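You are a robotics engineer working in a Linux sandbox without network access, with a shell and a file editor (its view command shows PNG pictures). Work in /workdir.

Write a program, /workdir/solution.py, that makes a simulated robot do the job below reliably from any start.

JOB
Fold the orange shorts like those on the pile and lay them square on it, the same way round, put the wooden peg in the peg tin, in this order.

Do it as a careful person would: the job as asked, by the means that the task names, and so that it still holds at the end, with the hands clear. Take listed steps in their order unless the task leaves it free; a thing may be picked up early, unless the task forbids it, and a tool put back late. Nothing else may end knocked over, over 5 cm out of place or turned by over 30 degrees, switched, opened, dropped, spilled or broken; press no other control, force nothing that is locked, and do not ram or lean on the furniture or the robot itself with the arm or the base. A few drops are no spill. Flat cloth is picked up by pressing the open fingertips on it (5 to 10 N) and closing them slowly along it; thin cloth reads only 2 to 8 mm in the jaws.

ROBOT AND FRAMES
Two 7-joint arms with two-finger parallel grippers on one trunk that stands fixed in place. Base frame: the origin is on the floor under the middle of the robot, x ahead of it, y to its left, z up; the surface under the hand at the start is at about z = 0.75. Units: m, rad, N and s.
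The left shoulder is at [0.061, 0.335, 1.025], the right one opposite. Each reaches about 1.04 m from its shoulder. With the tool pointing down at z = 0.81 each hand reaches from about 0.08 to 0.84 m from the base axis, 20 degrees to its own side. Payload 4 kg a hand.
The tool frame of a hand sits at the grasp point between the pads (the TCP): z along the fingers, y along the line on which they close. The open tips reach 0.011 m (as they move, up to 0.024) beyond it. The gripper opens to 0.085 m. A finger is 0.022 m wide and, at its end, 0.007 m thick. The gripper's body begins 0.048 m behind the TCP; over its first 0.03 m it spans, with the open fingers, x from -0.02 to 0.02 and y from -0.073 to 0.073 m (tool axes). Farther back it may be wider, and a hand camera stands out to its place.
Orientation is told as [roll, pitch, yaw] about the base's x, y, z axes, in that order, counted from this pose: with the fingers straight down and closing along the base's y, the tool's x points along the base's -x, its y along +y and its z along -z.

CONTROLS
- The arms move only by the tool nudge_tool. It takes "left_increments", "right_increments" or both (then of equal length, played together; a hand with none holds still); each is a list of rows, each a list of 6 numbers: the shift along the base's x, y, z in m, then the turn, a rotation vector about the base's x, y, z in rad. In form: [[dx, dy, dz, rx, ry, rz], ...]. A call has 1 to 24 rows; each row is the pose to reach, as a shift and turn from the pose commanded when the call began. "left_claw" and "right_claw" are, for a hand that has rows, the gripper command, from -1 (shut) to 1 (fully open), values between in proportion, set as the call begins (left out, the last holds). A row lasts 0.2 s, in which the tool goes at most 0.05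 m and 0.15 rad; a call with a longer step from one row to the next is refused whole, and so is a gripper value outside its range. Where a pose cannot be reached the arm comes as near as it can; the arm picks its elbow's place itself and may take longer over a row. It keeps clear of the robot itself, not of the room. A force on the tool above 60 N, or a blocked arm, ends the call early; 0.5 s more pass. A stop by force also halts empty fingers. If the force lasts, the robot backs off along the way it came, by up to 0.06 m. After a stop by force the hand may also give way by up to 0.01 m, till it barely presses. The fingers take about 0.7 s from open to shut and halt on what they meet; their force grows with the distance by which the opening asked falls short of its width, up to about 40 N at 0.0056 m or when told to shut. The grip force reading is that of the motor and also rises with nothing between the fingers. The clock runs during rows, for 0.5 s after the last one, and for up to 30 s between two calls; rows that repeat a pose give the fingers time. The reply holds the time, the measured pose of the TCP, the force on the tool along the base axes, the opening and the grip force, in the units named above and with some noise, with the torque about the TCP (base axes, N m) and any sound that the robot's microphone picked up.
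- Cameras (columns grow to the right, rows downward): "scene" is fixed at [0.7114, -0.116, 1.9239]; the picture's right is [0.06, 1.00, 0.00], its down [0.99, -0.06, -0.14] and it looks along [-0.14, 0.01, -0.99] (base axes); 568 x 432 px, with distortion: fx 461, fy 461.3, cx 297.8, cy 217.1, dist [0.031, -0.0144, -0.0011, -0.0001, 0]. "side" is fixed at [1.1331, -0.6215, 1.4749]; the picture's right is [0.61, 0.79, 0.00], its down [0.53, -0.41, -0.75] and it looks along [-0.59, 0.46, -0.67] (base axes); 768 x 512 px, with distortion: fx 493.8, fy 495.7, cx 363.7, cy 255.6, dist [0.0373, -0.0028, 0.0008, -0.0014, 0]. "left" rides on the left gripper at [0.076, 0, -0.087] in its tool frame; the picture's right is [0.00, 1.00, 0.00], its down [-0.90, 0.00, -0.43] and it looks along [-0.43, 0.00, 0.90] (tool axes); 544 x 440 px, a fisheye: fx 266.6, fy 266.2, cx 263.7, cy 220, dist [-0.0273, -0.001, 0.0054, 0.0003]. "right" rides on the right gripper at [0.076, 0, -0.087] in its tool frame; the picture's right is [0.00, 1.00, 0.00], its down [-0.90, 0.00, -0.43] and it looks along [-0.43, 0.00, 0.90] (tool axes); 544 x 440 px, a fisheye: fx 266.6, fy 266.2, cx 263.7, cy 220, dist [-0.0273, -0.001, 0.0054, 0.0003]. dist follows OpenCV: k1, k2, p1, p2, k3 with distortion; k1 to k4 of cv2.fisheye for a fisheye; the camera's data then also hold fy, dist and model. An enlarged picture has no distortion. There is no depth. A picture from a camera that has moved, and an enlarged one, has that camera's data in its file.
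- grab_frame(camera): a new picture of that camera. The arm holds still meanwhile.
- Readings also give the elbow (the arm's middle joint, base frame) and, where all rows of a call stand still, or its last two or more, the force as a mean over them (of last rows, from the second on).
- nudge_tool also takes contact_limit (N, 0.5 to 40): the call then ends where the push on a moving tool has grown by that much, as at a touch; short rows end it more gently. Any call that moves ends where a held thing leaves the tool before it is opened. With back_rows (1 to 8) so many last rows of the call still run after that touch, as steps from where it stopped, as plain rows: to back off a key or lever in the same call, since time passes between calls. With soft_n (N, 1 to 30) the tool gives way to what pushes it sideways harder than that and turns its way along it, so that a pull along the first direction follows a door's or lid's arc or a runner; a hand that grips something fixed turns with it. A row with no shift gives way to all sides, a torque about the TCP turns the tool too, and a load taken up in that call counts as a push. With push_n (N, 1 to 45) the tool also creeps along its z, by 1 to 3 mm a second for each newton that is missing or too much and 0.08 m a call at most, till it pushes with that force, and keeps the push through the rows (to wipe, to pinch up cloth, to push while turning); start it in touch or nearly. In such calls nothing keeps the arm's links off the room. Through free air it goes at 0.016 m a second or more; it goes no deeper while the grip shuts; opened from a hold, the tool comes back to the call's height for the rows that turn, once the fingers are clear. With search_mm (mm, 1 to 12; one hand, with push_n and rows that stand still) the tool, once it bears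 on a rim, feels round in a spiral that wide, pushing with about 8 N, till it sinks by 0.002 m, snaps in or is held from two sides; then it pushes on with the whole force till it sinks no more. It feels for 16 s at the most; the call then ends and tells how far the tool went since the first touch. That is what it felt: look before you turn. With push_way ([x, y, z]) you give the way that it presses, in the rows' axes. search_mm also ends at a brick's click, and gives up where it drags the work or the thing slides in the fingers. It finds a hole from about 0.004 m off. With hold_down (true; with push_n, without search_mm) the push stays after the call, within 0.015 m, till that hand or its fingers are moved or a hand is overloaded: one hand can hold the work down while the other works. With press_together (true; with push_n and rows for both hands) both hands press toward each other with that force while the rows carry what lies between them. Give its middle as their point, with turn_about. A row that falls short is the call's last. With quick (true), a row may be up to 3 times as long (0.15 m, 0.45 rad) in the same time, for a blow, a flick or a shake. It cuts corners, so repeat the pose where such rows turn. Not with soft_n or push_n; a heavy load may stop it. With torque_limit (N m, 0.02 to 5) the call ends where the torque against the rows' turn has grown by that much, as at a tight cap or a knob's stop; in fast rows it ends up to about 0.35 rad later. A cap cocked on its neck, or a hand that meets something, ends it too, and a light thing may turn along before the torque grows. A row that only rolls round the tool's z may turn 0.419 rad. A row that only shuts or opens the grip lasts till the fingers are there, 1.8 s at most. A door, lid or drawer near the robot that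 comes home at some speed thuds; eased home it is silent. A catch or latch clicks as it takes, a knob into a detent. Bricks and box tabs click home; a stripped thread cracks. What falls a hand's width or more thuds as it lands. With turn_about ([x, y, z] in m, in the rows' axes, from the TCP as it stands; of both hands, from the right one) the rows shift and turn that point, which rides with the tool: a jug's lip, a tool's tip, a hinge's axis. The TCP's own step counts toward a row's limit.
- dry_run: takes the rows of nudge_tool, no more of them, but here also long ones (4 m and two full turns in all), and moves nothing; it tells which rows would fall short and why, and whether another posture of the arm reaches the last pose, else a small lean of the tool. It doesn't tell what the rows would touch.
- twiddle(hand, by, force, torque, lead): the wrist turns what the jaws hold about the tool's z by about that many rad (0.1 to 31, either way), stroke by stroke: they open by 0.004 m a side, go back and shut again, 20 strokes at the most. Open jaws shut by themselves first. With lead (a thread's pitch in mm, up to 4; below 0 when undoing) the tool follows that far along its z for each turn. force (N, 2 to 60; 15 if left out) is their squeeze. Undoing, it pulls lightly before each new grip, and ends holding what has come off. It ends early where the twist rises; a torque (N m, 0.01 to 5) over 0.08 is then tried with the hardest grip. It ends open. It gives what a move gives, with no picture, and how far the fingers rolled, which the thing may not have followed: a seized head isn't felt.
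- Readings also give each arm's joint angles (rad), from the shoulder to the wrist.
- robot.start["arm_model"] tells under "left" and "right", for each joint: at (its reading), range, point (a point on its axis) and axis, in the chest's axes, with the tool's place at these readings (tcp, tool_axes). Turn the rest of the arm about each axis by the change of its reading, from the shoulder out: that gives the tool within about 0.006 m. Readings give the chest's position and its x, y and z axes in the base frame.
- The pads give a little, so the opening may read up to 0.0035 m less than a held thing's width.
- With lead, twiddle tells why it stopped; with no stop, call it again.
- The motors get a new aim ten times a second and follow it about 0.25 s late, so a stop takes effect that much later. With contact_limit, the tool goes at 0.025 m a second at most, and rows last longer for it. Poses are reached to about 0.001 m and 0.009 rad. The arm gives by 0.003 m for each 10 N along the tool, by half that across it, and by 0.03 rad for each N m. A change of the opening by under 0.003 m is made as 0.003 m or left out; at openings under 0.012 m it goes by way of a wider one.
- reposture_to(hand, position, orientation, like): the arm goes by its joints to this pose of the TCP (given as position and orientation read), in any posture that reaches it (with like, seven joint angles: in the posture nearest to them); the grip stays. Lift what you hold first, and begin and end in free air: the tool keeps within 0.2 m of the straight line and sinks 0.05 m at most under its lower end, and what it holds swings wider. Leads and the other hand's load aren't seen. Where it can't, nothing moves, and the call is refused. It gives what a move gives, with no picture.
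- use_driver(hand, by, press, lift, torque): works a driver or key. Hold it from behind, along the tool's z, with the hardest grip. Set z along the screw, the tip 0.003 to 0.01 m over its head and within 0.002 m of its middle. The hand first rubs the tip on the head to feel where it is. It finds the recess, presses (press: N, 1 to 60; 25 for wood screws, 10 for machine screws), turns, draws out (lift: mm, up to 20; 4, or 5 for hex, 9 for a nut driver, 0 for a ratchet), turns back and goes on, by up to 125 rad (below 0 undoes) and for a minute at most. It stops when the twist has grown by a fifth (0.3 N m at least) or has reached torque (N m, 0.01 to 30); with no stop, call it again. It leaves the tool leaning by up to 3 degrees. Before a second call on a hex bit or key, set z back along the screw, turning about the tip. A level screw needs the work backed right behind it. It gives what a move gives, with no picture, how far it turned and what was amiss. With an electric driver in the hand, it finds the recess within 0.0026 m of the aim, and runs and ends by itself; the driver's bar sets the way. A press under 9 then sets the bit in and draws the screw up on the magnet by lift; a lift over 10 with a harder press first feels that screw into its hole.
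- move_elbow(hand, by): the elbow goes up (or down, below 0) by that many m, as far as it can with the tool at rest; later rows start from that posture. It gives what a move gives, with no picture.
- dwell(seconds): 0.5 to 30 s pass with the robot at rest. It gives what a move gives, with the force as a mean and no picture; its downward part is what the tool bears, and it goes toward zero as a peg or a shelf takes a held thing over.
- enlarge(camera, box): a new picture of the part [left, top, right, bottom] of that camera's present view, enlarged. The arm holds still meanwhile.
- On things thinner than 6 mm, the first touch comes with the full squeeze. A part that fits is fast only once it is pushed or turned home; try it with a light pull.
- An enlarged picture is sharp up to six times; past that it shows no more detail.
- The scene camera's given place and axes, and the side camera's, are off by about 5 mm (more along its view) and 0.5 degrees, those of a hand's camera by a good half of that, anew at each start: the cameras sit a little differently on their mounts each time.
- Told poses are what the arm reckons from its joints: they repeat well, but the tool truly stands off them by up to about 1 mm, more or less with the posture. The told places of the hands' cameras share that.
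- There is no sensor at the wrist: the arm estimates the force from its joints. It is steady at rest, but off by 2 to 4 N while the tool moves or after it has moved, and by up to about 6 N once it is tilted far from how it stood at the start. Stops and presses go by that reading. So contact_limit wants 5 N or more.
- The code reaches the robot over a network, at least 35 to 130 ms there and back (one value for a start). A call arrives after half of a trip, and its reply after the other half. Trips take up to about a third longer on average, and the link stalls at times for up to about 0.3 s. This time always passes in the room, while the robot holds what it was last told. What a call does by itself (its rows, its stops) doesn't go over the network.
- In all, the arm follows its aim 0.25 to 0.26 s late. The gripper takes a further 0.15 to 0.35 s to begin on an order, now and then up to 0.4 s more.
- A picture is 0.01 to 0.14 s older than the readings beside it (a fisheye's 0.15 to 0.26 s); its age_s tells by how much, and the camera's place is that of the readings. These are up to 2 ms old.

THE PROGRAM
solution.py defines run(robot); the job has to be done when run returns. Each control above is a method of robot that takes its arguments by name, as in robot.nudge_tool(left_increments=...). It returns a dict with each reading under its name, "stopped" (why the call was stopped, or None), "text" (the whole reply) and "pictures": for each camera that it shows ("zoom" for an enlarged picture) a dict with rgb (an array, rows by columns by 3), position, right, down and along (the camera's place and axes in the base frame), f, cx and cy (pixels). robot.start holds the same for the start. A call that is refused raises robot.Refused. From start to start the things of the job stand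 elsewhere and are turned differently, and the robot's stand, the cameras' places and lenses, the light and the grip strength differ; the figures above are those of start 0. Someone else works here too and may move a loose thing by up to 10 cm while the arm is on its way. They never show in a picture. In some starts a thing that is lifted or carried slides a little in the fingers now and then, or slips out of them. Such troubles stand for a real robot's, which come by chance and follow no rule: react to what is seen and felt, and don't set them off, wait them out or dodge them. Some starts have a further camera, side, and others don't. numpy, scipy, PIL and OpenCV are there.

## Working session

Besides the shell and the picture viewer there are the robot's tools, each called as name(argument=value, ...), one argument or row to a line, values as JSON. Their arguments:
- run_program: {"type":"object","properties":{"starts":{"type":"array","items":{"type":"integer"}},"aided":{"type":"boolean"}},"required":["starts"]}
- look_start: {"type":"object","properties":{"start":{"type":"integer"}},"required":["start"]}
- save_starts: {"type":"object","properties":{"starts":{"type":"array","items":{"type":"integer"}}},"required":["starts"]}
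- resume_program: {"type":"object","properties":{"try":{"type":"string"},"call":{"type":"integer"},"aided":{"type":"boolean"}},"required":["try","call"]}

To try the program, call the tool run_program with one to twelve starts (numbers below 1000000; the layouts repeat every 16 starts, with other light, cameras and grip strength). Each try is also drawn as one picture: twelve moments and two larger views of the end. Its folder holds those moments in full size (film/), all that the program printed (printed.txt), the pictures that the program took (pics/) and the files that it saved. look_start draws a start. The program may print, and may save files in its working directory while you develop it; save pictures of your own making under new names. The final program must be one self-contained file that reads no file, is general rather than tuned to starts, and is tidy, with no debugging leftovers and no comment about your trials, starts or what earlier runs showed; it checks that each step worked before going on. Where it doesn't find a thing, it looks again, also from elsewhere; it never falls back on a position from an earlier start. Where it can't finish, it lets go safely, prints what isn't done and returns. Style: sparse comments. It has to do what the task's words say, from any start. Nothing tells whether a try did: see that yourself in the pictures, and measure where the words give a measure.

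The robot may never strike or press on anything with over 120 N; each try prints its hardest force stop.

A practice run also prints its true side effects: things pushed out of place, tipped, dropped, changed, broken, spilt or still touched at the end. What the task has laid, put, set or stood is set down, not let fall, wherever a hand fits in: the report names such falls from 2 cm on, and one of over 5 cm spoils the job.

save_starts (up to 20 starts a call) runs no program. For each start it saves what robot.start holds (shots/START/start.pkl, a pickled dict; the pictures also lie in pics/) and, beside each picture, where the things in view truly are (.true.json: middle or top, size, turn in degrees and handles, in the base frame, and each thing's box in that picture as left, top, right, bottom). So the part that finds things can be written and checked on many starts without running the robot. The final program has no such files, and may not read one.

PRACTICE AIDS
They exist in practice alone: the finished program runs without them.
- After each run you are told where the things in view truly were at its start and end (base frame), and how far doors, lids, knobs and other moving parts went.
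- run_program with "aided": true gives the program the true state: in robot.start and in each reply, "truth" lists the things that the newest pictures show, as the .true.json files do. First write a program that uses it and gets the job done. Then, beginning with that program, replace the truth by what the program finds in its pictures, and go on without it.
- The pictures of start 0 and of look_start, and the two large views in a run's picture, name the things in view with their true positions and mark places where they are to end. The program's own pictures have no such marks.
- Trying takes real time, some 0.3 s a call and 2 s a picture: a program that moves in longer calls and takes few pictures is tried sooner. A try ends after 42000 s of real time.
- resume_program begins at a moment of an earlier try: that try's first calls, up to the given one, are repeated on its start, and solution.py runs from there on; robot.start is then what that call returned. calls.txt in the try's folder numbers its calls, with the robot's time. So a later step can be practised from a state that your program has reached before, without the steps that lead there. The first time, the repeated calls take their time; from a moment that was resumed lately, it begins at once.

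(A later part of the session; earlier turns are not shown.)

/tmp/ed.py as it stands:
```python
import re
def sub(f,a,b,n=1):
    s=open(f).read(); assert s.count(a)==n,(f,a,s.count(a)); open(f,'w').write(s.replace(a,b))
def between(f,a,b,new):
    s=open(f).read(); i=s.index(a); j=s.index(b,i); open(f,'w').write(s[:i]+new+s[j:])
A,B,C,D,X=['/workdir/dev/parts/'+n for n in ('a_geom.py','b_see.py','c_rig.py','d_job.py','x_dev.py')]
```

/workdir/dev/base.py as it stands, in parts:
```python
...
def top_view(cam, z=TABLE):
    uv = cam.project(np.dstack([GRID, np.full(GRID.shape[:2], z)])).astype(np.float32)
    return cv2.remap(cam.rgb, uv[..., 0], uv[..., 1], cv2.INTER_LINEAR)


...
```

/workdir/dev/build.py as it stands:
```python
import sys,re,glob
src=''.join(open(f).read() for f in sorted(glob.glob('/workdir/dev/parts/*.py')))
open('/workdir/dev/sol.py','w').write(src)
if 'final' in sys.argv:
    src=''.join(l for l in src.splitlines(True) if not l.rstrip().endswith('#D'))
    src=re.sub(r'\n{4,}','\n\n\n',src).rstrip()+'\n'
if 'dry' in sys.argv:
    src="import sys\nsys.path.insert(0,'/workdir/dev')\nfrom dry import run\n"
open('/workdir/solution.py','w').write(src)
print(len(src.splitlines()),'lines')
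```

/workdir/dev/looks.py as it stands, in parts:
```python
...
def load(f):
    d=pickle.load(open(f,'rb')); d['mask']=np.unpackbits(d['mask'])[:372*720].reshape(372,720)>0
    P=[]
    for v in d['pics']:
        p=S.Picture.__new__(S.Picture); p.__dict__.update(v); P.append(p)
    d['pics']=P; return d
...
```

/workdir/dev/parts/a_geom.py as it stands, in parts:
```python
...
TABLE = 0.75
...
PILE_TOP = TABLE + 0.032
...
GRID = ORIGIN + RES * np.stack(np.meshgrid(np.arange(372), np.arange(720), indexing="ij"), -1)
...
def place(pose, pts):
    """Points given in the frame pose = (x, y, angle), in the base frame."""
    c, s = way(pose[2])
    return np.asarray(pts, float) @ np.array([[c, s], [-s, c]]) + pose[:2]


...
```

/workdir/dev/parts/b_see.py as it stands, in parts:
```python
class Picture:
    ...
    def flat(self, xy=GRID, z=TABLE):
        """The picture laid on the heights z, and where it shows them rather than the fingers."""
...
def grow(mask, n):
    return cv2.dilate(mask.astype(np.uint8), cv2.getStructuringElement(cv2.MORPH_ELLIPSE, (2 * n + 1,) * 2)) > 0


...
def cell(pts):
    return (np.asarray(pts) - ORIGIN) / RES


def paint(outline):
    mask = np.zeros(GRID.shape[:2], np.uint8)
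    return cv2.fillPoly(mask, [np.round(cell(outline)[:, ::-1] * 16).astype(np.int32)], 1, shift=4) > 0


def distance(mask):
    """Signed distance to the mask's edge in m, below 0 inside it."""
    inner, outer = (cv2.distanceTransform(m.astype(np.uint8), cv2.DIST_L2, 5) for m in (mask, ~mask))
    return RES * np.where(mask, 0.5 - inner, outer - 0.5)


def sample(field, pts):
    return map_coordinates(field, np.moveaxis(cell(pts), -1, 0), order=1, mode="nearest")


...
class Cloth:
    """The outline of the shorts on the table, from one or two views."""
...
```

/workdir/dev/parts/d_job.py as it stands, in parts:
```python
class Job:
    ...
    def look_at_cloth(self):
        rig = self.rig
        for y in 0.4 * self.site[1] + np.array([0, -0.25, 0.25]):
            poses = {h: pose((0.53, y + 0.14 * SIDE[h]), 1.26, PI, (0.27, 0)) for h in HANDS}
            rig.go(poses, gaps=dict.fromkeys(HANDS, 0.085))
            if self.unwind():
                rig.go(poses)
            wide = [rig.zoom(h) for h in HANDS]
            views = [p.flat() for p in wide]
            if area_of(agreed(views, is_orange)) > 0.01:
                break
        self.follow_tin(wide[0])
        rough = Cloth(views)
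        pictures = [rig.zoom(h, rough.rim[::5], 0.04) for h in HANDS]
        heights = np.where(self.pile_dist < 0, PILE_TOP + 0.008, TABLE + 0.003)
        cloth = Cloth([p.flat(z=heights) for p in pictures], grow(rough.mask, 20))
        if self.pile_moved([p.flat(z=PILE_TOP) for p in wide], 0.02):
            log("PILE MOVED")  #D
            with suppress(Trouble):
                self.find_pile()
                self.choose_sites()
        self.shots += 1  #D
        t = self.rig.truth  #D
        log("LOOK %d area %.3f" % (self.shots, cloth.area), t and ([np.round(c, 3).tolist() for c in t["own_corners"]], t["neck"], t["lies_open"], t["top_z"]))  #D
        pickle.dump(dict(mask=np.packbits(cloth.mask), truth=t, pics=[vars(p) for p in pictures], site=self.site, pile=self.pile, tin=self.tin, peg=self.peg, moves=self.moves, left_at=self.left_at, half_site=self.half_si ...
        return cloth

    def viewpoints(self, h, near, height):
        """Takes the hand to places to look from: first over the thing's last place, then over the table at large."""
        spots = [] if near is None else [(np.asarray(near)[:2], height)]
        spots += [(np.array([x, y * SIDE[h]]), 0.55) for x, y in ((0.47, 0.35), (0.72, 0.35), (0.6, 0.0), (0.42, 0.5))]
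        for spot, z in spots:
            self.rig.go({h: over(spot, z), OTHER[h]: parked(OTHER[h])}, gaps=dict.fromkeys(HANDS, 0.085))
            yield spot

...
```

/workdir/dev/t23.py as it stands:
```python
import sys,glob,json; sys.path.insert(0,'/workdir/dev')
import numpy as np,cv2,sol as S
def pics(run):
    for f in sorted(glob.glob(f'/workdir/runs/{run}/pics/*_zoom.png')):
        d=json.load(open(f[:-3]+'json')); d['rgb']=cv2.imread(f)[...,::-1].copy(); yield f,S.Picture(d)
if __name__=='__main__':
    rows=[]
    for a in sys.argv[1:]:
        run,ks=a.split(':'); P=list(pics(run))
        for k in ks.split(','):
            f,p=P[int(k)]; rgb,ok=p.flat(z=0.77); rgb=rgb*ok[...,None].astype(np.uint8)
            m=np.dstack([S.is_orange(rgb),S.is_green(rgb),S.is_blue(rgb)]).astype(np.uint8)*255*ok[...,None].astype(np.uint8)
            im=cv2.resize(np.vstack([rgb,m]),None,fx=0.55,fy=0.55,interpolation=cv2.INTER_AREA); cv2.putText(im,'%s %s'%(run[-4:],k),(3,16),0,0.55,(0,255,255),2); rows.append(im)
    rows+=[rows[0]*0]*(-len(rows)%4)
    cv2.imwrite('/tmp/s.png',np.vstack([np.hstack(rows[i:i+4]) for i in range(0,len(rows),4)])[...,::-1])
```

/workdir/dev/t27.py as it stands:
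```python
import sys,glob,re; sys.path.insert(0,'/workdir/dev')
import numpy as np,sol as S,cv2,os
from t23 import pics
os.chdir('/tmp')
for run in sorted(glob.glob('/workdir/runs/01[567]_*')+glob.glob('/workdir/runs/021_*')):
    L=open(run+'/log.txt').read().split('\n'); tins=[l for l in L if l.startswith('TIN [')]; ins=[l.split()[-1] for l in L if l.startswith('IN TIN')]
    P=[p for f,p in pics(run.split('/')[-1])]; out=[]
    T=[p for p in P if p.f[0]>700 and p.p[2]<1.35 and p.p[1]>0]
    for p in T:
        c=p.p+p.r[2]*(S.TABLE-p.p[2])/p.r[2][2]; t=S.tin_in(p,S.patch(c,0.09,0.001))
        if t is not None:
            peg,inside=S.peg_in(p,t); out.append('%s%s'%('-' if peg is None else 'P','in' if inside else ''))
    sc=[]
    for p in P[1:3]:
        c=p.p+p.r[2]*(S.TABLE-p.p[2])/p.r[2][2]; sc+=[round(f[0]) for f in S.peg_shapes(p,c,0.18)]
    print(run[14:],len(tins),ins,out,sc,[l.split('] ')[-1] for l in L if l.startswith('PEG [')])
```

```bash
cd /workdir && for f in runs/017_start27/pics/0[01]*_zoom.json; do cat $f; echo; done | head -6
sed -i 's/c=p.p+p.r\[2\]\*(S.TABLE-p.p\[2\])\/p.r\[2\]\[2\]/c=mid(p)/' dev/t27.py
sed -i "s/^os.chdir('\/tmp')/os.chdir('\/tmp')\ndef mid(p):\n    d=np.r_[(272-p.c)\/p.f,1]@p.r; return p.p+d*(S.TABLE-p.p[2])\/d[2]/" dev/t27.py; python3 dev/t27.py | cut -c1-170
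```

```text
{"position": [0.4701, -0.3503, 1.2981], "right": [-0.0042, -1.0, 0.0039], "down": [-0.9414, 0.0053, 0.3371], "along": [-0.3371, -0.0022, -0.9415], "f": 126.8, "cx": 271.8, "cy": 271.8, "age_s": 0.164}
{"position": [0.4715, 0.3522, 1.2979], "right": [0.0026, -1.0, -0.0005], "down": [-0.941, -0.0027, 0.3385], "along": [-0.3385, -0.0005, -0.9411], "f": 598.5, "cx": 124.7, "cy": 612.2, "age_s": 0.223}
{"position": [0.4714, 0.3522, 1.2979], "right": [0.0027, -1.0, -0.0005], "down": [-0.9411, -0.0027, 0.3384], "along": [-0.3384, -0.0005, -0.9411], "f": 595.9, "cx": 418.1, "cy": 614.0, "age_s": 0.223}
{"position": [0.4694, 0.3486, 1.2988], "right": [-0.0054, -1.0, -0.0035], "down": [-0.944, 0.004, 0.33], "along": [-0.3299, 0.005, -0.944], "f": 126.8, "cx": 271.8, "cy": 271.8, "age_s": 0.227}
{"position": [0.4694, 0.3486, 1.2989], "right": [-0.0054, -1.0, -0.0036], "down": [-0.944, 0.004, 0.3299], "along": [-0.3299, 0.0051, -0.944], "f": 1622.9, "cx": 54.3, "cy": 535.7, "age_s": 0.217}
{"position": [0.519, 0.2437, 1.2479], "right": [-0.9963, -0.0856, 0.0055], "down": [-0.0785, 0.9357, 0.3439], "along": [-0.0346, 0.3422, -0.939], "f": 490.6, "cx": 278.4, "cy": 510.5, "age_s": 0.21}
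015_start12 3 ['False', 'True'] ['-', '-', 'Pin'] [26] ['[26, 28]', '[27]']
015_start13 3 ['False', 'True'] ['-', '-', 'Pin'] [27, 29] ['[27, 28]', '[27, 5]']
015_start14 3 ['False', 'True'] ['-', '-', 'Pin'] [36, 36] ['[35, 36]', '[38]']
015_start15 3 ['False', 'True'] ['-', '-', 'Pin'] [46] ['[46, 24]', '[51]']
015_start16 3 ['False', 'True'] ['-', '-', 'Pin'] [30, 15] ['[31, 32]', '[30]']
015_start17 3 ['False', 'True'] ['-', '-', 'Pin'] [33, 36] ['[33, 3, 36, 4]', '[29, 4]']
015_start18 3 ['False', 'True'] ['-', '-', 'Pin'] [29, 30] ['[29, 4, 30]', '[28, 4]']
015_start19 3 ['False', 'True'] ['-', '-', 'Pin'] [36] ['[35]', '[37]']
015_start20 3 ['False', 'True'] ['-', '-', 'Pin'] [35] ['[32, 34]', '[36]']
015_start21 3 ['False', 'True'] ['-', '-', 'Pin'] [40] ['[40, 6]', '[40, 6]']
015_start22 3 ['False', 'True'] ['-', '-', 'Pin'] [31] ['[31]', '[34, 5]']
015_start23 3 ['False', 'True'] ['-', '-', 'Pin'] [24] ['[4, 24]', '[18]']
016_start12 1 [] ['-'] [26] ['[26, 28]']
016_start14 1 [] ['-'] [35, 34] ['[36, 33]']
016_start15 1 [] ['-'] [47] ['[47, 24]']
016_start16 1 [] ['-'] [30, 15] ['[31, 32]']
016_start17 1 [] ['-'] [33, 35] ['[33, 4, 35, 4]']
016_start18 1 [] ['-'] [29, 30] ['[29, 30]']
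016_start20 1 [] ['-'] [35] ['[31, 35]']
016_start21 1 [] ['-'] [40] ['[40, 6]']
016_start22 1 [] ['-'] [31] ['[31]']
016_start24 1 [] ['-'] [44, 46] ['[44, 4, 47]']
016_start25 1 [] ['-'] [30, 32] ['[29, 32]']
016_start26 1 [] ['-'] [35] ['[36, 26]']
017_start27 3 ['False', 'True'] ['-', '-', 'Pin'] [29] ['[30]', '[30]']
017_start29 4 ['False', 'False', 'True'] ['-', '-', '-', 'Pin'] [24, 26] ['[24, 4, 25, 4]', '[25]', '[26]']
017_start32 3 ['False', 'True'] ['-', '-', 'Pin'] [41, 19] ['[41, 40]', '[46]']
017_start33 9 ['False', 'False', 'False', 'False', 'False', 'False', 'False', 'False'] ['-', '-', '-', '-', '-', '-', '-', '-', '-'] [49, 52] ['[49, 52, 7]', '[6]', '[5]'
017_start35 3 ['False', 'True'] ['-', '-', 'Pin'] [40] ['[39]', '[44]']
017_start36 3 ['False', 'True'] ['-', '-', 'Pin'] [33] ['[35, 32]', '[34]']
017_start37 4 ['False', 'False', 'True'] ['-', '-', '-', 'Pin'] [37] ['[36, 8]', '[39]', '[18]']
017_start38 3 ['False', 'True'] ['-', '-', 'Pin'] [32] ['[32, 4, 4]', '[30, 4]']
017_start39 3 ['False', 'True'] ['-', '-', 'Pin'] [32] ['[32]', '[26]']
017_start40 3 ['False', 'True'] ['-', '-', 'Pin'] [35, 37] ['[34, 37]', '[36]']
017_start41 3 ['False', 'True'] ['-', '-', 'Pin'] [20, 21] ['[20, 21]', '[21]']
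017_start42 3 ['False', 'True'] ['-', '-', 'Pin'] [35] ['[35]', '[34]']
021_start5000 2 [] ['-', '-'] [33, 34] ['[33, 4, 35]', '[35]']
021_start5011 1 [] ['-'] [42] ['[42]']
021_start5013 1 [] ['-'] [] ['[33]']
021_start5014 1 [] ['-'] [27] ['[27, 4]']
021_start5020 0 [] [] [] []
021_start5022 2 [] ['-', '-'] [51, 50] ['[50, 51, 6]', '[51]']
021_start5024 2 [] ['-', '-'] [37, 18] ['[37, 3, 42]', '[42]']
021_start5028 2 [] ['-', '-'] [43] ['[29, 4, 44, 4]', '[44, 4]']
021_start5039 2 [] ['-', '-'] [49] ['[48]', '[54, 9]']
021_start5043 2 [] ['-', '-'] [40] ['[40]', '[43]']
021_start5044 2 [] ['-', '-'] [38] ['[27, 4, 37, 4]', '[39, 4]']
021_start5051 2 [] ['-', '-'] [25] ['[25]', '[28]']
```

```bash
cd /workdir && python3 - <<'EOF'
import sys,glob; sys.path.insert(0,'/workdir/dev')
import numpy as np,sol as S,cv2
from looks import load
ims=[]
for n in ('017_start32/look11','017_start40/look21','017_start32/look13','017_start35/look09','017_start41/look10'):
    d=load('runs/'+n+'.pkl'); pd=S.distance(S.paint(S.place(d['pile'],S.PILE_BOX)))-0.004
    h=np.where(pd<0,S.PILE_TOP+0.008,S.TABLE+0.003); V=[p.flat(z=h) for p in d['pics']]; m=S.Cloth(V,S.grow(d['mask'],20)).mask
    c=S.cell(S.GRID[d['mask']].mean(0)).astype(int); sl=np.s_[max(c[0]-130,0):max(c[0]-130,0)+260,c[1]-150:c[1]+150]
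    e=np.dstack([d['mask'],m,m]).astype(np.uint8)*255
    col=np.vstack([V[0][0][sl],V[1][0][sl],e[sl]]); ims.append(cv2.resize(col,(300,780)))
cv2.imwrite('/tmp/s.png',np.hstack(ims)[...,::-1])
EOF
```

```text
(no output)
```

View /tmp/s.png

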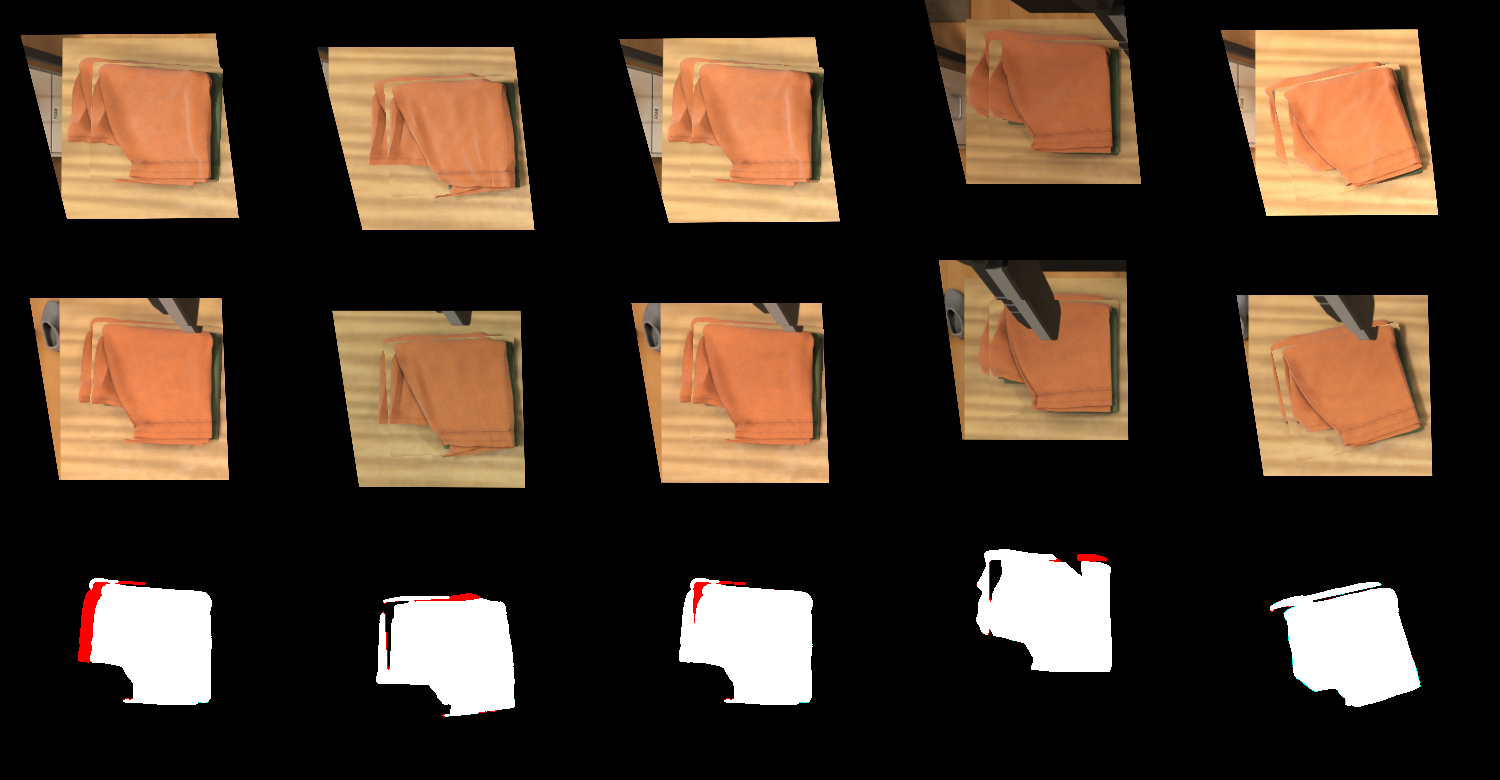

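```bash
cd /workdir && python3 - <<'EOF'
import sys,os; sys.path.insert(0,'/tmp')
from ed import *
sub(D,"""        heights = np.where(self.pile_dist < 0, PILE_TOP + 0.008, TABLE + 0.003)
        cloth = Cloth([p.flat(z=heights) for p in pictures], grow(rough.mask, 20))
""","""        cloth = Cloth([self.top_view(p) for p in pictures], grow(rough.mask, 20))
""")
sub(D,"    def viewpoints(self",'''    def top_view(self, picture):
        """The picture laid on the table and the pile, but for the strip that the pile hides."""
        on_pile = self.pile_dist < 0
        rgb, valid = picture.flat(z=np.where(on_pile, PILE_TOP + 0.008, TABLE + 0.003))
        passing = GRID + (picture.p[:2] - GRID) * (PILE_TOP + 0.018 - TABLE) / (picture.p[2] - TABLE)
        return rgb, valid & (on_pile | (sample(self.pile_dist, passing) > 0))

    def viewpoints(self''')
EOF
python3 dev/build.py; python3 - <<'EOF'
import sys,glob; sys.path.insert(0,'/workdir/dev')
import numpy as np,sol as S,cv2
from looks import load
ims=[]
for n in ('017_start32/look11','017_start40/look21','017_start32/look13','017_start35/look09','017_start41/look10'):
    d=load('/workdir/runs/'+n+'.pkl'); j=S.Job.__new__(S.Job); j.pile_dist=S.distance(S.paint(S.place(d['pile'],S.PILE_BOX)))-0.004
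    V=[j.top_view(p) for p in d['pics']]; m=S.Cloth(V,S.grow(d['mask'],20)).mask
    c=S.cell(S.GRID[d['mask']].mean(0)).astype(int); sl=np.s_[max(c[0]-130,0):max(c[0]-130,0)+220,c[1]-150:c[1]+150]
    e=np.dstack([d['mask'],m,m]).astype(np.uint8)*255
    col=np.vstack([(V[1][0]*V[1][1][...,None])[sl],e[sl]]); ims.append(cv2.resize(col,(300,440)))
cv2.imwrite('/tmp/s.png',np.hstack(ims)[...,::-1])
EOF
python3 dev/fake2.py 7
```

```text
1269 lines
7 clock 204 cpu 9 SITE [0.37  0.06  0.087] cost 0.00468 | SITE2 [ 0.63   0.44  -2.269] cost 0.00016 | strip | strip | ends | ends | waist | wipe | halve | pile
```

View /tmp/s.png

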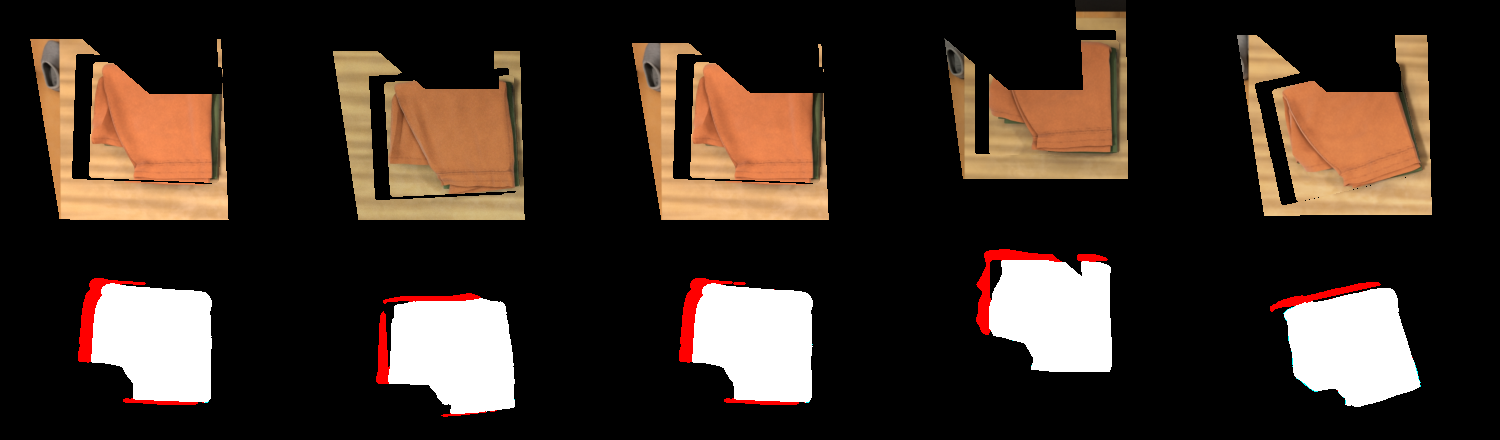

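run_program(
  starts=[5020,5022,5013,5014,5011,5034,5000,5031,5025,5028,5001,5024],
  aided=true,
)

```text
start 5020: the program ran to its end; ended at 1023 s after 494 calls; force stops 0; side effects: none; picture: runs/024_start5020/film.png
truly, at the start (base frame, m): orange walking shorts middle [0.797, -0.472, 0.778], its own corners (two of the hem, then the upper outer ends) [[0.832, -0.498, 0.751], [0.832, -0.405, 0.751], [0.847, -0.392, 0.794], [0.859, -0.52, 0.76]], the middle of its top edge [0.813, -0.39, 0.801], 22% lying open; wooden peg middle [0.495, 0.282, 0.755], turned -28.0 degrees; peg tin top [0.353, 0.233, 0.754], turned -104.0 degrees; folded shorts middle [0.483, -0.467, 0.774], turned -89.0 degrees; folded shorts middle [0.464, -0.481, 0.758], turned -92.0 degrees; peg tin middle [0.353, 0.233, 0.765], turned -104.0 degrees
truly, at the end (base frame, m): orange walking shorts middle [0.476, -0.452, 0.793], its own corners (two of the hem, then the upper outer ends) [[0.546, -0.607, 0.783], [0.529, -0.603, 0.783], [0.619, -0.496, 0.819], [0.629, -0.482, 0.801]], the middle of its top edge [0.618, -0.314, 0.794], 29% lying open; wooden peg middle [0.353, 0.235, 0.759], turned -105.0 degrees; peg tin top [0.353, 0.233, 0.754], turned -104.0 degrees; peg tin middle [0.353, 0.233, 0.765], turned -104.0 degrees; folded shorts middle [0.483, -0.466, 0.774], turned -89.0 degrees; folded shorts middle [0.464, -0.481, 0.758], turned -92.0 degrees

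start 5022: the program ran to its end; ended at 882 s after 424 calls; force stops 0; side effects: none; picture: runs/024_start5022/film.png
truly, at the start (base frame, m): orange walking shorts middle [0.759, -0.374, 0.778], its own corners (two of the hem, then the upper outer ends) [[0.796, -0.397, 0.751], [0.789, -0.304, 0.751], [0.803, -0.291, 0.794], [0.824, -0.418, 0.76]], the middle of its top edge [0.769, -0.291, 0.801], 22% lying open; wooden peg middle [0.491, 0.356, 0.755], turned -163.0 degrees; peg tin top [0.312, 0.376, 0.754], turned -109.0 degrees; peg tin middle [0.312, 0.376, 0.765], turned -109.0 degrees; folded shorts middle [0.431, -0.447, 0.774], turned -88.0 degrees; folded shorts middle [0.412, -0.461, 0.758], turned -91.0 degrees
truly, at the end (base frame, m): orange walking shorts middle [0.419, -0.43, 0.794], its own corners (two of the hem, then the upper outer ends) [[0.478, -0.592, 0.783], [0.494, -0.574, 0.786], [0.573, -0.473, 0.78], [0.555, -0.465, 0.8]], the middle of its top edge [0.557, -0.304, 0.813], 30% lying open; wooden peg middle [0.31, 0.375, 0.759], turned -110.0 degrees; peg tin top [0.312, 0.376, 0.754], turned -109.0 degrees; peg tin middle [0.312, 0.376, 0.765], turned -109.0 degrees; folded shorts middle [0.43, -0.447, 0.774], turned -88.0 degrees; folded shorts middle [0.412, -0.461, 0.758], turned -91.0 degrees

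start 5013: the program ran to its end; ended at 269 s after 135 calls; force stops 0; side effects: none; picture: runs/024_start5013/film.png
truly, at the start (base frame, m): orange walking shorts middle [0.757, -0.33, 0.778], its own corners (two of the hem, then the upper outer ends) [[0.79, -0.357, 0.751], [0.794, -0.264, 0.751], [0.81, -0.252, 0.794], [0.816, -0.381, 0.76]], the middle of its top edge [0.776, -0.249, 0.801], 22% lying open; wooden peg middle [0.541, 0.503, 0.755], turned -130.0 degrees; peg tin top [0.299, 0.424, 0.754], turned -113.0 degrees; folded shorts middle [0.428, -0.333, 0.774], turned -91.0 degrees; peg tin middle [0.299, 0.424, 0.765], turned -113.0 degrees; folded shorts middle [0.409, -0.345, 0.758], turned -94.0 degrees
truly, at the end (base frame, m): orange walking shorts middle [0.413, -0.316, 0.793], its own corners (two of the hem, then the upper outer ends) [[0.463, -0.491, 0.797], [0.456, -0.485, 0.783], [0.553, -0.37, 0.81], [0.565, -0.358, 0.8]], the middle of its top edge [0.562, -0.185, 0.794], 30% lying open; wooden peg middle [0.301, 0.423, 0.759], turned -114.0 degrees; peg tin top [0.299, 0.424, 0.754], turned -113.0 degrees; peg tin middle [0.299, 0.424, 0.765], turned -113.0 degrees; folded shorts middle [0.428, -0.333, 0.774], turned -91.0 degrees; folded shorts middle [0.409, -0.345, 0.758], turned -94.0 degrees

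start 5014: the program ran to its end; ended at 1348 s after 642 calls; force stops 0; side effects: none; picture: runs/024_start5014/film.png
truly, at the start (base frame, m): orange walking shorts middle [0.537, -0.124, 0.782], its own corners (two of the hem, then the upper outer ends) [[0.592, -0.144, 0.751], [0.575, -0.015, 0.751], [0.457, -0.003, 0.752], [0.441, -0.154, 0.753]], the middle of its top edge [0.512, -0.047, 0.752], 18% lying open; wooden peg middle [0.587, 0.269, 0.755], turned -84.0 degrees; peg tin top [0.45, 0.227, 0.754], turned -80.0 degrees; peg tin middle [0.45, 0.227, 0.765], turned -80.0 degrees
truly, at the end (base frame, m): orange walking shorts middle [0.513, -0.487, 0.795], its own corners (two of the hem, then the upper outer ends) [[0.544, -0.584, 0.794], [0.643, -0.6, 0.79], [0.669, -0.478, 0.782], [0.656, -0.465, 0.811]], the middle of its top edge [0.601, -0.322, 0.794], 29% lying open; wooden peg middle [0.452, 0.227, 0.759], turned -81.0 degrees; peg tin top [0.451, 0.227, 0.754], turned -80.0 degrees; peg tin middle [0.451, 0.227, 0.765], turned -80.0 degrees; folded shorts middle [0.535, -0.498, 0.774], turned -71.0 degrees; folded shorts middle [0.517, -0.504, 0.758], turned -74.0 degrees

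start 5011: the program ran to its end; ended at 2018 s after 983 calls; force stops 0; side effects: none; picture: runs/024_start5011/film.png
truly, at the start (base frame, m): orange walking shorts middle [0.755, -0.339, 0.778], its own corners (two of the hem, then the upper outer ends) [[0.794, -0.356, 0.751], [0.775, -0.265, 0.751], [0.787, -0.25, 0.794], [0.825, -0.373, 0.76]], the middle of its top edge [0.753, -0.255, 0.801], 22% lying open; wooden peg middle [0.512, 0.465, 0.755], turned -6.0 degrees; peg tin top [0.322, 0.395, 0.754], turned -94.0 degrees; folded shorts middle [0.423, -0.332, 0.774], turned -90.0 degrees; folded shorts middle [0.404, -0.345, 0.758], turned -93.0 degrees; peg tin middle [0.322, 0.395, 0.765], turned -94.0 degrees
truly, at the end (base frame, m): orange walking shorts middle [0.413, -0.319, 0.793], its own corners (two of the hem, then the upper outer ends) [[0.464, -0.476, 0.798], [0.45, -0.483, 0.784], [0.545, -0.383, 0.811], [0.561, -0.35, 0.8]], the middle of its top edge [0.569, -0.194, 0.797], 30% lying open; wooden peg middle [0.322, 0.391, 0.759], turned 87.0 degrees; peg tin top [0.322, 0.395, 0.754], turned -94.0 degrees; peg tin middle [0.322, 0.395, 0.765], turned -94.0 degrees; folded shorts middle [0.423, -0.332, 0.774], turned -90.0 degrees; folded shorts middle [0.404, -0.345, 0.758], turned -93.0 degrees
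Not done: the shorts are not folded on the pile: they would not lie flat.

start 5034: the program ran to its end; ended at 961 s after 459 calls; force stops 0; side effects: none; picture: runs/024_start5034/film.png
truly, at the start (base frame, m): orange walking shorts middle [0.487, -0.124, 0.782], its own corners (two of the hem, then the upper outer ends) [[0.542, -0.144, 0.751], [0.525, -0.015, 0.751], [0.407, -0.003, 0.752], [0.391, -0.154, 0.753]], the middle of its top edge [0.462, -0.047, 0.752], 18% lying open; wooden peg middle [0.481, 0.279, 0.755], turned 61.0 degrees; peg tin top [0.346, 0.193, 0.754], turned -119.0 degrees; peg tin middle [0.346, 0.193, 0.765], turned -119.0 degrees
truly, at the end (base frame, m): orange walking shorts middle [0.466, -0.472, 0.795], its own corners (two of the hem, then the upper outer ends) [[0.482, -0.618, 0.783], [0.473, -0.646, 0.783], [0.606, -0.524, 0.783], [0.588, -0.547, 0.819]], the middle of its top edge [0.637, -0.388, 0.803], 28% lying open; wooden peg middle [0.344, 0.19, 0.759], turned 59.0 degrees; peg tin top [0.346, 0.193, 0.754], turned -119.0 degrees; peg tin middle [0.346, 0.193, 0.765], turned -119.0 degrees; folded shorts middle [0.471, -0.492, 0.774], turned -106.0 degrees; folded shorts middle [0.458, -0.488, 0.758], turned -109.0 degrees

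start 5000: the program ran to its end; ended at 932 s after 447 calls; force stops 0; side effects: none; picture: runs/024_start5000/film.png
truly, at the start (base frame, m): orange walking shorts middle [0.473, -0.047, 0.782], its own corners (two of the hem, then the upper outer ends) [[0.418, -0.026, 0.751], [0.435, -0.155, 0.751], [0.553, -0.167, 0.752], [0.569, -0.016, 0.753]], the middle of its top edge [0.498, -0.124, 0.752], 18% lying open; wooden peg middle [0.449, 0.346, 0.755], turned -137.0 degrees; peg tin top [0.337, 0.234, 0.754], turned -95.0 degrees; peg tin middle [0.337, 0.234, 0.765], turned -95.0 degrees
truly, at the end (base frame, m): orange walking shorts middle [0.513, -0.378, 0.793], its own corners (two of the hem, then the upper outer ends) [[0.587, -0.528, 0.783], [0.58, -0.545, 0.8], [0.672, -0.411, 0.779], [0.649, -0.427, 0.806]], the middle of its top edge [0.654, -0.246, 0.813], 30% lying open; wooden peg middle [0.337, 0.232, 0.759], turned 86.0 degrees; peg tin top [0.337, 0.234, 0.754], turned -95.0 degrees; peg tin middle [0.337, 0.234, 0.765], turned -95.0 degrees; folded shorts middle [0.527, -0.39, 0.774], turned -87.0 degrees; folded shorts middle [0.51, -0.403, 0.758], turned -89.0 degrees

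start 5031: the program ran to its end; ended at 1133 s after 522 calls; force stops 0; side effects: none; picture: runs/024_start5031/film.png
truly, at the start (base frame, m): orange walking shorts middle [0.523, 0.103, 0.782], its own corners (two of the hem, then the upper outer ends) [[0.468, 0.124, 0.751], [0.485, -0.005, 0.751], [0.603, -0.017, 0.752], [0.619, 0.134, 0.753]], the middle of its top edge [0.548, 0.026, 0.752], 18% lying open; wooden peg middle [0.578, 0.468, 0.755], turned 113.0 degrees; peg tin top [0.415, 0.381, 0.754], turned -104.0 degrees; peg tin middle [0.415, 0.381, 0.765], turned -104.0 degrees
truly, at the end (base frame, m): orange walking shorts middle [0.592, -0.289, 0.793], its own corners (two of the hem, then the upper outer ends) [[0.623, -0.456, 0.805], [0.595, -0.468, 0.783], [0.725, -0.364, 0.802], [0.715, -0.368, 0.795]], the middle of its top edge [0.768, -0.199, 0.786], 30% lying open; wooden peg middle [0.416, 0.378, 0.759], turned -106.0 degrees; peg tin top [0.415, 0.381, 0.754], turned -104.0 degrees; peg tin middle [0.415, 0.381, 0.765], turned -104.0 degrees

start 5025: the program ran to its end; ended at 274 s after 134 calls; force stops 0; side effects: none; picture: runs/024_start5025/film.png
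truly, at the start (base frame, m): orange walking shorts middle [0.473, 0.053, 0.782], its own corners (two of the hem, then the upper outer ends) [[0.418, 0.074, 0.751], [0.435, -0.055, 0.751], [0.553, -0.067, 0.752], [0.569, 0.084, 0.753]], the middle of its top edge [0.498, -0.024, 0.752], 18% lying open; wooden peg middle [0.506, 0.394, 0.755], turned 15.0 degrees; peg tin top [0.344, 0.449, 0.754], turned -73.0 degrees; peg tin middle [0.344, 0.449, 0.765], turned -73.0 degrees
truly, at the end (base frame, m): orange walking shorts middle [0.474, -0.339, 0.792], its own corners (two of the hem, then the upper outer ends) [[0.6, -0.468, 0.806], [0.59, -0.481, 0.783], [0.622, -0.327, 0.802], [0.631, -0.331, 0.795]], the middle of its top edge [0.56, -0.163, 0.788], 30% lying open; wooden peg middle [0.342, 0.45, 0.759], turned 107.0 degrees; peg tin top [0.344, 0.449, 0.754], turned -73.0 degrees; peg tin middle [0.344, 0.449, 0.765], turned -73.0 degrees; folded shorts middle [0.492, -0.346, 0.774], turned -70.0 degrees; folded shorts middle [0.473, -0.352, 0.758], turned -73.0 degrees

start 5028: the program ran to its end; ended at 462 s after 215 calls; force stops 0; side effects: none; picture: runs/024_start5028/film.png
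truly, at the start (base frame, m): orange walking shorts middle [0.537, 0.026, 0.782], its own corners (two of the hem, then the upper outer ends) [[0.592, 0.006, 0.751], [0.575, 0.135, 0.751], [0.457, 0.147, 0.752], [0.441, -0.004, 0.753]], the middle of its top edge [0.512, 0.103, 0.752], 18% lying open; wooden peg middle [0.572, 0.423, 0.755], turned -163.0 degrees; peg tin top [0.39, 0.439, 0.754], turned -64.0 degrees; peg tin middle [0.39, 0.439, 0.765], turned -64.0 degrees; folded shorts middle [0.535, -0.295, 0.774], turned -91.0 degrees; folded shorts middle [0.515, -0.308, 0.758], turned -93.0 degrees
truly, at the end (base frame, m): orange walking shorts middle [0.522, -0.286, 0.794], its own corners (two of the hem, then the upper outer ends) [[0.578, -0.449, 0.786], [0.598, -0.442, 0.781], [0.667, -0.349, 0.803], [0.652, -0.336, 0.807]], the middle of its top edge [0.67, -0.16, 0.799], 30% lying open; wooden peg middle [0.391, 0.441, 0.759], turned 115.0 degrees; peg tin top [0.39, 0.439, 0.754], turned -64.0 degrees; peg tin middle [0.39, 0.439, 0.765], turned -64.0 degrees; folded shorts middle [0.535, -0.295, 0.774], turned -91.0 degrees

start 5001: the program ran to its end; ended at 347 s after 173 calls; force stops 0; side effects: none; picture: runs/024_start5001/film.png
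truly, at the start (base frame, m): orange walking shorts middle [0.473, 0.003, 0.782], its own corners (two of the hem, then the upper outer ends) [[0.418, 0.024, 0.751], [0.435, -0.105, 0.751], [0.553, -0.117, 0.752], [0.569, 0.034, 0.753]], the middle of its top edge [0.498, -0.074, 0.752], 18% lying open; wooden peg middle [0.519, 0.359, 0.755], turned 131.0 degrees; peg tin top [0.3, 0.343, 0.754], turned -91.0 degrees; peg tin middle [0.3, 0.343, 0.765], turned -91.0 degrees
truly, at the end (base frame, m): orange walking shorts middle [0.487, -0.396, 0.793], its own corners (two of the hem, then the upper outer ends) [[0.586, -0.525, 0.784], [0.575, -0.542, 0.794], [0.645, -0.411, 0.8], [0.64, -0.389, 0.789]], the middle of its top edge [0.59, -0.229, 0.799], 30% lying open; wooden peg middle [0.299, 0.344, 0.759], turned -91.0 degrees; peg tin top [0.301, 0.343, 0.754], turned -91.0 degrees; peg tin middle [0.301, 0.343, 0.765], turned -91.0 degrees; folded shorts middle [0.507, -0.411, 0.774], turned -77.0 degrees; folded shorts middle [0.493, -0.42, 0.758], turned -79.0 degrees

start 5024: the program ran to its end; ended at 493 s after 237 calls; force stops 0; side effects: none; picture: runs/024_start5024/film.png
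truly, at the start (base frame, m): orange walking shorts middle [0.82, -0.479, 0.778], its own corners (two of the hem, then the upper outer ends) [[0.859, -0.497, 0.751], [0.842, -0.406, 0.751], [0.854, -0.391, 0.794], [0.89, -0.514, 0.76]], the middle of its top edge [0.82, -0.395, 0.801], 22% lying open; wooden peg middle [0.573, 0.29, 0.755], turned 28.0 degrees; peg tin top [0.43, 0.338, 0.754], turned 90.0 degrees; folded shorts middle [0.483, -0.472, 0.774], turned -93.0 degrees; folded shorts middle [0.463, -0.481, 0.758], turned -95.0 degrees; peg tin middle [0.43, 0.338, 0.765], turned 90.0 degrees
truly, at the end (base frame, m): orange walking shorts middle [0.468, -0.464, 0.793], its own corners (two of the hem, then the upper outer ends) [[0.53, -0.63, 0.785], [0.508, -0.623, 0.783], [0.608, -0.505, 0.799], [0.619, -0.521, 0.802]], the middle of its top edge [0.618, -0.339, 0.784], 30% lying open; wooden peg middle [0.431, 0.339, 0.759], turned 90.0 degrees; peg tin top [0.43, 0.338, 0.754], turned 90.0 degrees; peg tin middle [0.43, 0.338, 0.765], turned 90.0 degrees; folded shorts middle [0.479, -0.472, 0.774], turned -94.0 degrees; folded shorts middle [0.463, -0.481, 0.758], turned -95.0 degrees
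```

```bash
cd /workdir; cat dev/acts.sh; bash dev/acts.sh 024; for s in runs/024_start*; do echo == $s; grep -h "^LOOK .* pile\|^PILE MOVED\|^TIN MOVED" $s/log.txt | cut -c1-110; done
```

```text
for r in runs/$1_start*; do echo -n "${r#runs/}: "; grep -E "^(ACT|TROUBLE|SPAN|LOOK [0-9]+ pile|HALF.*misfit 0.[0-3])" $r/log.txt | awk '{ if ($1=="ACT") printf " %s",$2; else if ($1=="SPAN") printf "(%s)",substr($2,2,3); else if ($1=="HALF") { for(i=1;i<=NF;i++) if($i=="misfit") printf " [%s %s %s]",$(i+1),$(i+3),$(i+5) } else if ($1=="LOOK") { for(i=1;i<=NF;i++) if($i=="excess") printf " <%s>",$(i+1) } else printf " T"}'; echo; done
024_start5000:  strip strip ends(.61) ends(.65) waist(.35) waist(.35) waist(.35) wipe waist(.35) wipe waist(.35) wipe waist(.35) waist(.35) wipe waist(.35) waist(.35) waist(.35) ends(.63) ends(.64) ends(.54) strip ends(.54) ends(.62) waist(.35) waist(.35) waist(.35) wipe halve [0.14 0.007 0.015] pile <-0.002>
024_start5001:  strip strip ends(.61) ends(.67) waist(.35) wipe waist(.35) wipe halve [0.19 0.007 0.024] pile <-0.002>
024_start5011:  strip strip strip ends(.53) ends(.59) ends(.55) strip ends(.58) ends(.66) waist(.35) wipe waist(.35) wipe waist(.35) wipe halve [0.24 0.022 0.017] pile <0.015> strip ends(.64) ends(.68) waist(.35) wipe waist(.35) wipe waist(.35) wipe halve [0.28 0.017 0.041] strip strip [0.37 0.047 0.007] strip ends(.66) waist(.35) wipe waist(.35) wipe waist(.35) wipe waist(.35) wipe waist(.35) wipe waist(.35) wipe waist(.35) waist(.35) waist(.35) ends(.63) ends T ends(.58) strip ends T ends(.69) waist(.35) wipe waist(.35) wipe waist(.35) wipe waist(.35) wipe waist(.35) wipe halve [0.19 0.015 0.022] pile <0.002> strip ends(.64) waist(.35) wipe halve [0.21 0.019 0.019] pile
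024_start5013:  strip strip ends(.55) waist(.35) wipe halve [0.11 0.007 0.014] pile <-0.004>
024_start5014:  strip strip strip ends(.54) ends(.62) waist(.35) wipe waist(.35) wipe waist(.35) wipe halve [0.26 0.018 0.020] pile <0.011> strip ends(.62) ends(.65) waist(.35) wipe halve [0.22 0.020 0.016] pile <0.007> strip ends(.59) ends(.68) waist(.35) wipe halve [0.31 0.018 0.029] strip strip strip ends(.49) ends(.48) ends(.58) strip strip strip ends(.53) ends(.62) waist(.35) wipe waist(.35) wipe halve [0.12 0.014 0.006] pile <-0.000>
024_start5020:  strip T strip ends(.55) ends(.42) ends(.60) strip ends(.52) ends(.61) ends(.50) strip ends(.69) waist(.35) wipe waist(.35) wipe halve [0.26 0.024 0.012] pile <0.011> strip ends(.62) waist(.35) wipe halve [0.19 0.018 0.018] pile <0.001> strip ends(.64) ends(.67) waist(.35) wipe waist(.35) wipe halve [0.25 0.018 0.015] pile <0.002>
024_start5022:  strip strip ends(.68) waist(.35) wipe halve strip strip strip ends(.62) waist(.35) wipe halve [0.11 0.009 0.013] pile <0.002> strip ends(.64) waist(.35) wipe halve [0.11 0.009 0.017] pile <0.004> strip ends(.64) ends(.62) waist(.35) wipe halve [0.12 0.017 0.019] pile <-0.003>
024_start5024:  strip strip ends(.59) waist(.35) wipe halve [0.19 0.019 0.013] pile <0.010> strip T strip ends(.61) waist(.35) wipe halve [0.19 0.022 0.010] pile <0.000>
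024_start5025:  strip strip ends(.69) waist(.35) wipe halve [0.11 0.003 0.017] pile <-0.008>
024_start5028:  strip strip ends(.61) strip T strip strip ends(.62) waist(.35) wipe waist(.35) wipe halve [0.09 0.008 0.015] pile <-0.001>
024_start5031:  strip strip ends(.61) ends(.67) waist(.35) wipe halve T [0.21 0.016 0.019] pile <0.005> strip ends(.59) ends(.53) ends(.57) strip T strip strip ends(.60) waist(.35) wipe halve T ends(.50) ends(.65) waist(.35) wipe halve T [0.13 0.009 0.014] pile <0.005> strip ends(.65) T ends(.67) waist(.34) wipe halve T [0.17 0.009 0.014] pile <-0.003>
024_start5034:  strip strip ends(.66) waist(.35) wipe waist(.35) wipe halve strip ends(.61) waist(.35) wipe halve [0.30 0.019 0.028] strip strip strip ends T strip strip T strip ends(.55) ends(.54) ends T strip ends(.60) ends(.64) waist(.35) wipe halve [0.14 0.010 0.015] pile <-0.001>
== runs/024_start5000
LOOK 31 pile beyond [ 1. -0.  9. -8.] short 0.012 out 0.014 excess -0.002 False {'name': 'orange walking short
== runs/024_start5001
LOOK 11 pile beyond [ 3. -4.  0.  9.] short 0.012 out 0.013 excess -0.002 False {'name': 'orange walking short
== runs/024_start5011
LOOK 18 pile beyond [ 11.  -3.  18. -29.] short 0.033 out 0.021 excess 0.015 False {'name': 'orange walking sh
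LOOK 66 pile beyond [  9.  -8.   2. -11.] short 0.014 out 0.012 excess 0.002 False {'name': 'orange walking sh
== runs/024_start5013
LOOK 8 pile beyond [ 3. -3.  3. -1.] short 0.016 out 0.008 excess -0.004 False {'name': 'orange walking shorts
== runs/024_start5014
LOOK 14 pile beyond [  4. -18.   7.   4.] short 0.031 out 0.010 excess 0.011 False {'name': 'orange walking sh
LOOK 22 pile beyond [  6. -17.   1.  13.] short 0.027 out 0.015 excess 0.007 False {'name': 'orange walking sh
LOOK 46 pile beyond [  5. -15.  -4.   3.] short 0.020 out 0.011 excess -0.000 False {'name': 'orange walking s
== runs/024_start5020
LOOK 18 pile beyond [ -0.  -5.   8. -15.] short 0.031 out 0.014 excess 0.011 False {'name': 'orange walking sh
LOOK 25 pile beyond [ -1. -12.   3.   7.] short 0.021 out 0.014 excess 0.001 False {'name': 'orange walking sh
LOOK 35 pile beyond [-4. -3. 11. -5.] short 0.022 out 0.016 excess 0.002 False {'name': 'orange walking shorts
== runs/024_start5022
LOOK 15 pile beyond [ -0. -14.   5.  -3.] short 0.011 out 0.024 excess 0.002 False {'name': 'orange walking sh
LOOK 22 pile beyond [  3. -12.   4.  -9.] short 0.010 out 0.009 excess 0.004 False {'name': 'orange walking sh
LOOK 30 pile beyond [-2. -4.  8. -4.] short 0.011 out 0.012 excess -0.003 False {'name': 'orange walking short
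== runs/024_start5024
LOOK 8 pile beyond [-3. -1. 21. -5.] short 0.019 out 0.026 excess 0.010 False {'name': 'orange walking shorts'
LOOK 16 pile beyond [  5.   5.   6. -10.] short 0.020 out 0.017 excess 0.000 False {'name': 'orange walking sh
== runs/024_start5025
LOOK 8 pile beyond [-2.  1. -1.  3.] short 0.011 out 0.010 excess -0.008 False {'name': 'orange walking shorts
== runs/024_start5028
LOOK 14 pile beyond [ -1.  -2.   7. -14.] short 0.017 out 0.014 excess -0.001 False {'name': 'orange walking s
== runs/024_start5031
LOOK 9 pile beyond [ 1. -1. 16. -1.] short 0.015 out 0.017 excess 0.005 False {'name': 'orange walking shorts'
LOOK 27 pile beyond [  3. -16.  12.  -7.] short 0.014 out 0.014 excess 0.005 False {'name': 'orange walking sh
LOOK 35 pile beyond [ 8.  1. -2. -5.] short 0.011 out 0.011 excess -0.003 False {'name': 'orange walking short
== runs/024_start5034
LOOK 31 pile beyond [-3. -9.  4. -1.] short 0.019 out 0.008 excess -0.001 False {'name': 'orange walking short
```

```bash
cd /workdir && cat dev/piles.py dev/meas.py; grep -h "^TROUBLE" runs/024_start*/log.txt | cut -c1-90 | sort | uniq -c | sort -rn; grep -h "^  gap" runs/024_start*/log.txt | sort | uniq -c | head
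```

```text
import sys,glob; sys.path.insert(0,'/workdir/dev')
import numpy as np,cv2,looks,sol as S
# piles.py size cols run.start[.look] ...   packet in the pile's frame
size,cols=int(sys.argv[1]),int(sys.argv[2]); ims=[]; half=0.2
for a in sys.argv[3:]:
    w=a.split('.'); fs=sorted(glob.glob(f'/workdir/runs/{w[0]}_start{w[1]}/look*.pkl'))
    fs=[fs[int(w[2])-1]] if len(w)>2 else fs
    for f in fs:
        d=looks.load(f)
        if 'site' in d: continue
        c=np.array([0.135,-0.15]); res=2*half/size
        uv=c+np.stack(np.meshgrid((np.arange(size)-size/2)*res,(np.arange(size)-size/2)*res,indexing='ij'),-1)
        im=np.ascontiguousarray(d['pics'][0].flat(S.place(d['pile'],uv),S.PILE_TOP+0.012)[0][...,::-1])
        px=lambda q:(int((q[1]-c[1])/res+size/2),int((q[0]-c[0])/res+size/2))
        cv2.polylines(im,[np.array([px(q) for q in S.FOLDED])],True,(255,255,255),1)
        t=d['truth']; txt=f"{w[1]}.{f[-6:-4]}"
        if t:
            for n,q in zip('HhwWn',t['own_corners']+[t['neck']]): q=px(S.local(d['pile'],q[:2])); cv2.circle(im,q,2,(255,255,255),-1); cv2.putText(im,n,q,0,0.4,(0,0,0),1)
            txt+=' top %.3f open %.2f'%(t['top_z'],t['lies_open'])
        cv2.putText(im,txt,(2,12),0,0.45,(0,0,0),3); cv2.putText(im,txt,(2,12),0,0.45,(255,255,0),1); ims.append(im)
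ims+=[ims[0]*0]*(-len(ims)%cols); cv2.imwrite('/tmp/p.png',np.vstack([np.hstack(ims[i:i+cols]) for i in range(0,len(ims),cols)]))
import sys,glob,re; sys.path.insert(0,'/workdir/dev')
import numpy as np,cv2,looks,sol as S
np.set_printoptions(linewidth=200,suppress=True,precision=3)
rows=[]
print('          fold_c fold_o waist_c waist_o umax | crease_f crease_n  hem_v  hem_u | W     L    | neck u v | outer corner v')
for a in sys.argv[1:]:
    w=a.split('.')
    for f in sorted(glob.glob(f'/workdir/runs/{w[0]}_start{w[1]}/look*.pkl')):
        d=looks.load(f)
        if 'site' in d: continue
        uv=S.patch(np.array([0.135,-0.15]),0.22,0.001); xy=S.place(d['pile'],uv)
        z=0.797 if len(d['pics'])==1 else 0.787
        m=np.all([S.is_orange(r)|~v for r,v in (p.flat(xy,z) for p in d['pics'])],0); m=S.blobs(S.grow(S.shrink(m,2),2))[0]; P=uv[m]; u,v=P.T
        def ex(c,sel,f): return f(c[sel]) if sel.any() else np.nan
        r=[ex(u,(v<-0.02)&(v>-0.06),np.min),ex(u,(v<-0.21)&(v>-0.25),np.min),ex(u,(v<-0.01)&(v>-0.04),np.max),ex(u,(v<-0.13)&(v>-0.16),np.max),u.max(),
           ex(v,(u>0.01)&(u<0.05),np.max),ex(v,u>0.21,np.max),v.min(),ex(u,(v<-0.23)&(v>-0.26),np.max),v.max()-v.min(),u.max()-u.min()]
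        t=d['truth']
        if t:
            c=S.local(d['pile'],np.array(t['own_corners']+[t['neck']])[:,:2]); r+=[*c[4],c[:2,1].min(),t['top_z']]
        else: r+=[np.nan]*4
        rows.append(r); print('%s.%s'%(w[1],f[-6:-4]),(1000*np.array(r)).round(0))
rows=np.array(rows); print('mean ',(1000*np.nanmean(rows,0)).round(0)); print('sd   ',(1000*np.nanstd(rows,0)).round(0))
      6 TROUBLE a hand fell short
      3 TROUBLE the cloth is not in the fingers
      1 TROUBLE stopped in row 4 (right hand): the held thing left the tool; the commanded pose is
      1 TROUBLE stopped in row 3 (left hand): the held thing left the tool; the commanded pose is 
      1 TROUBLE stopped in row 17 (right hand): the held thing left the tool; the commanded pose i
      1 TROUBLE stopped in row 15 (left hand): the held thing left the tool; the commanded pose is
      1 TROUBLE stopped in row 13 (right hand): the held thing left the tool; the commanded pose i
```

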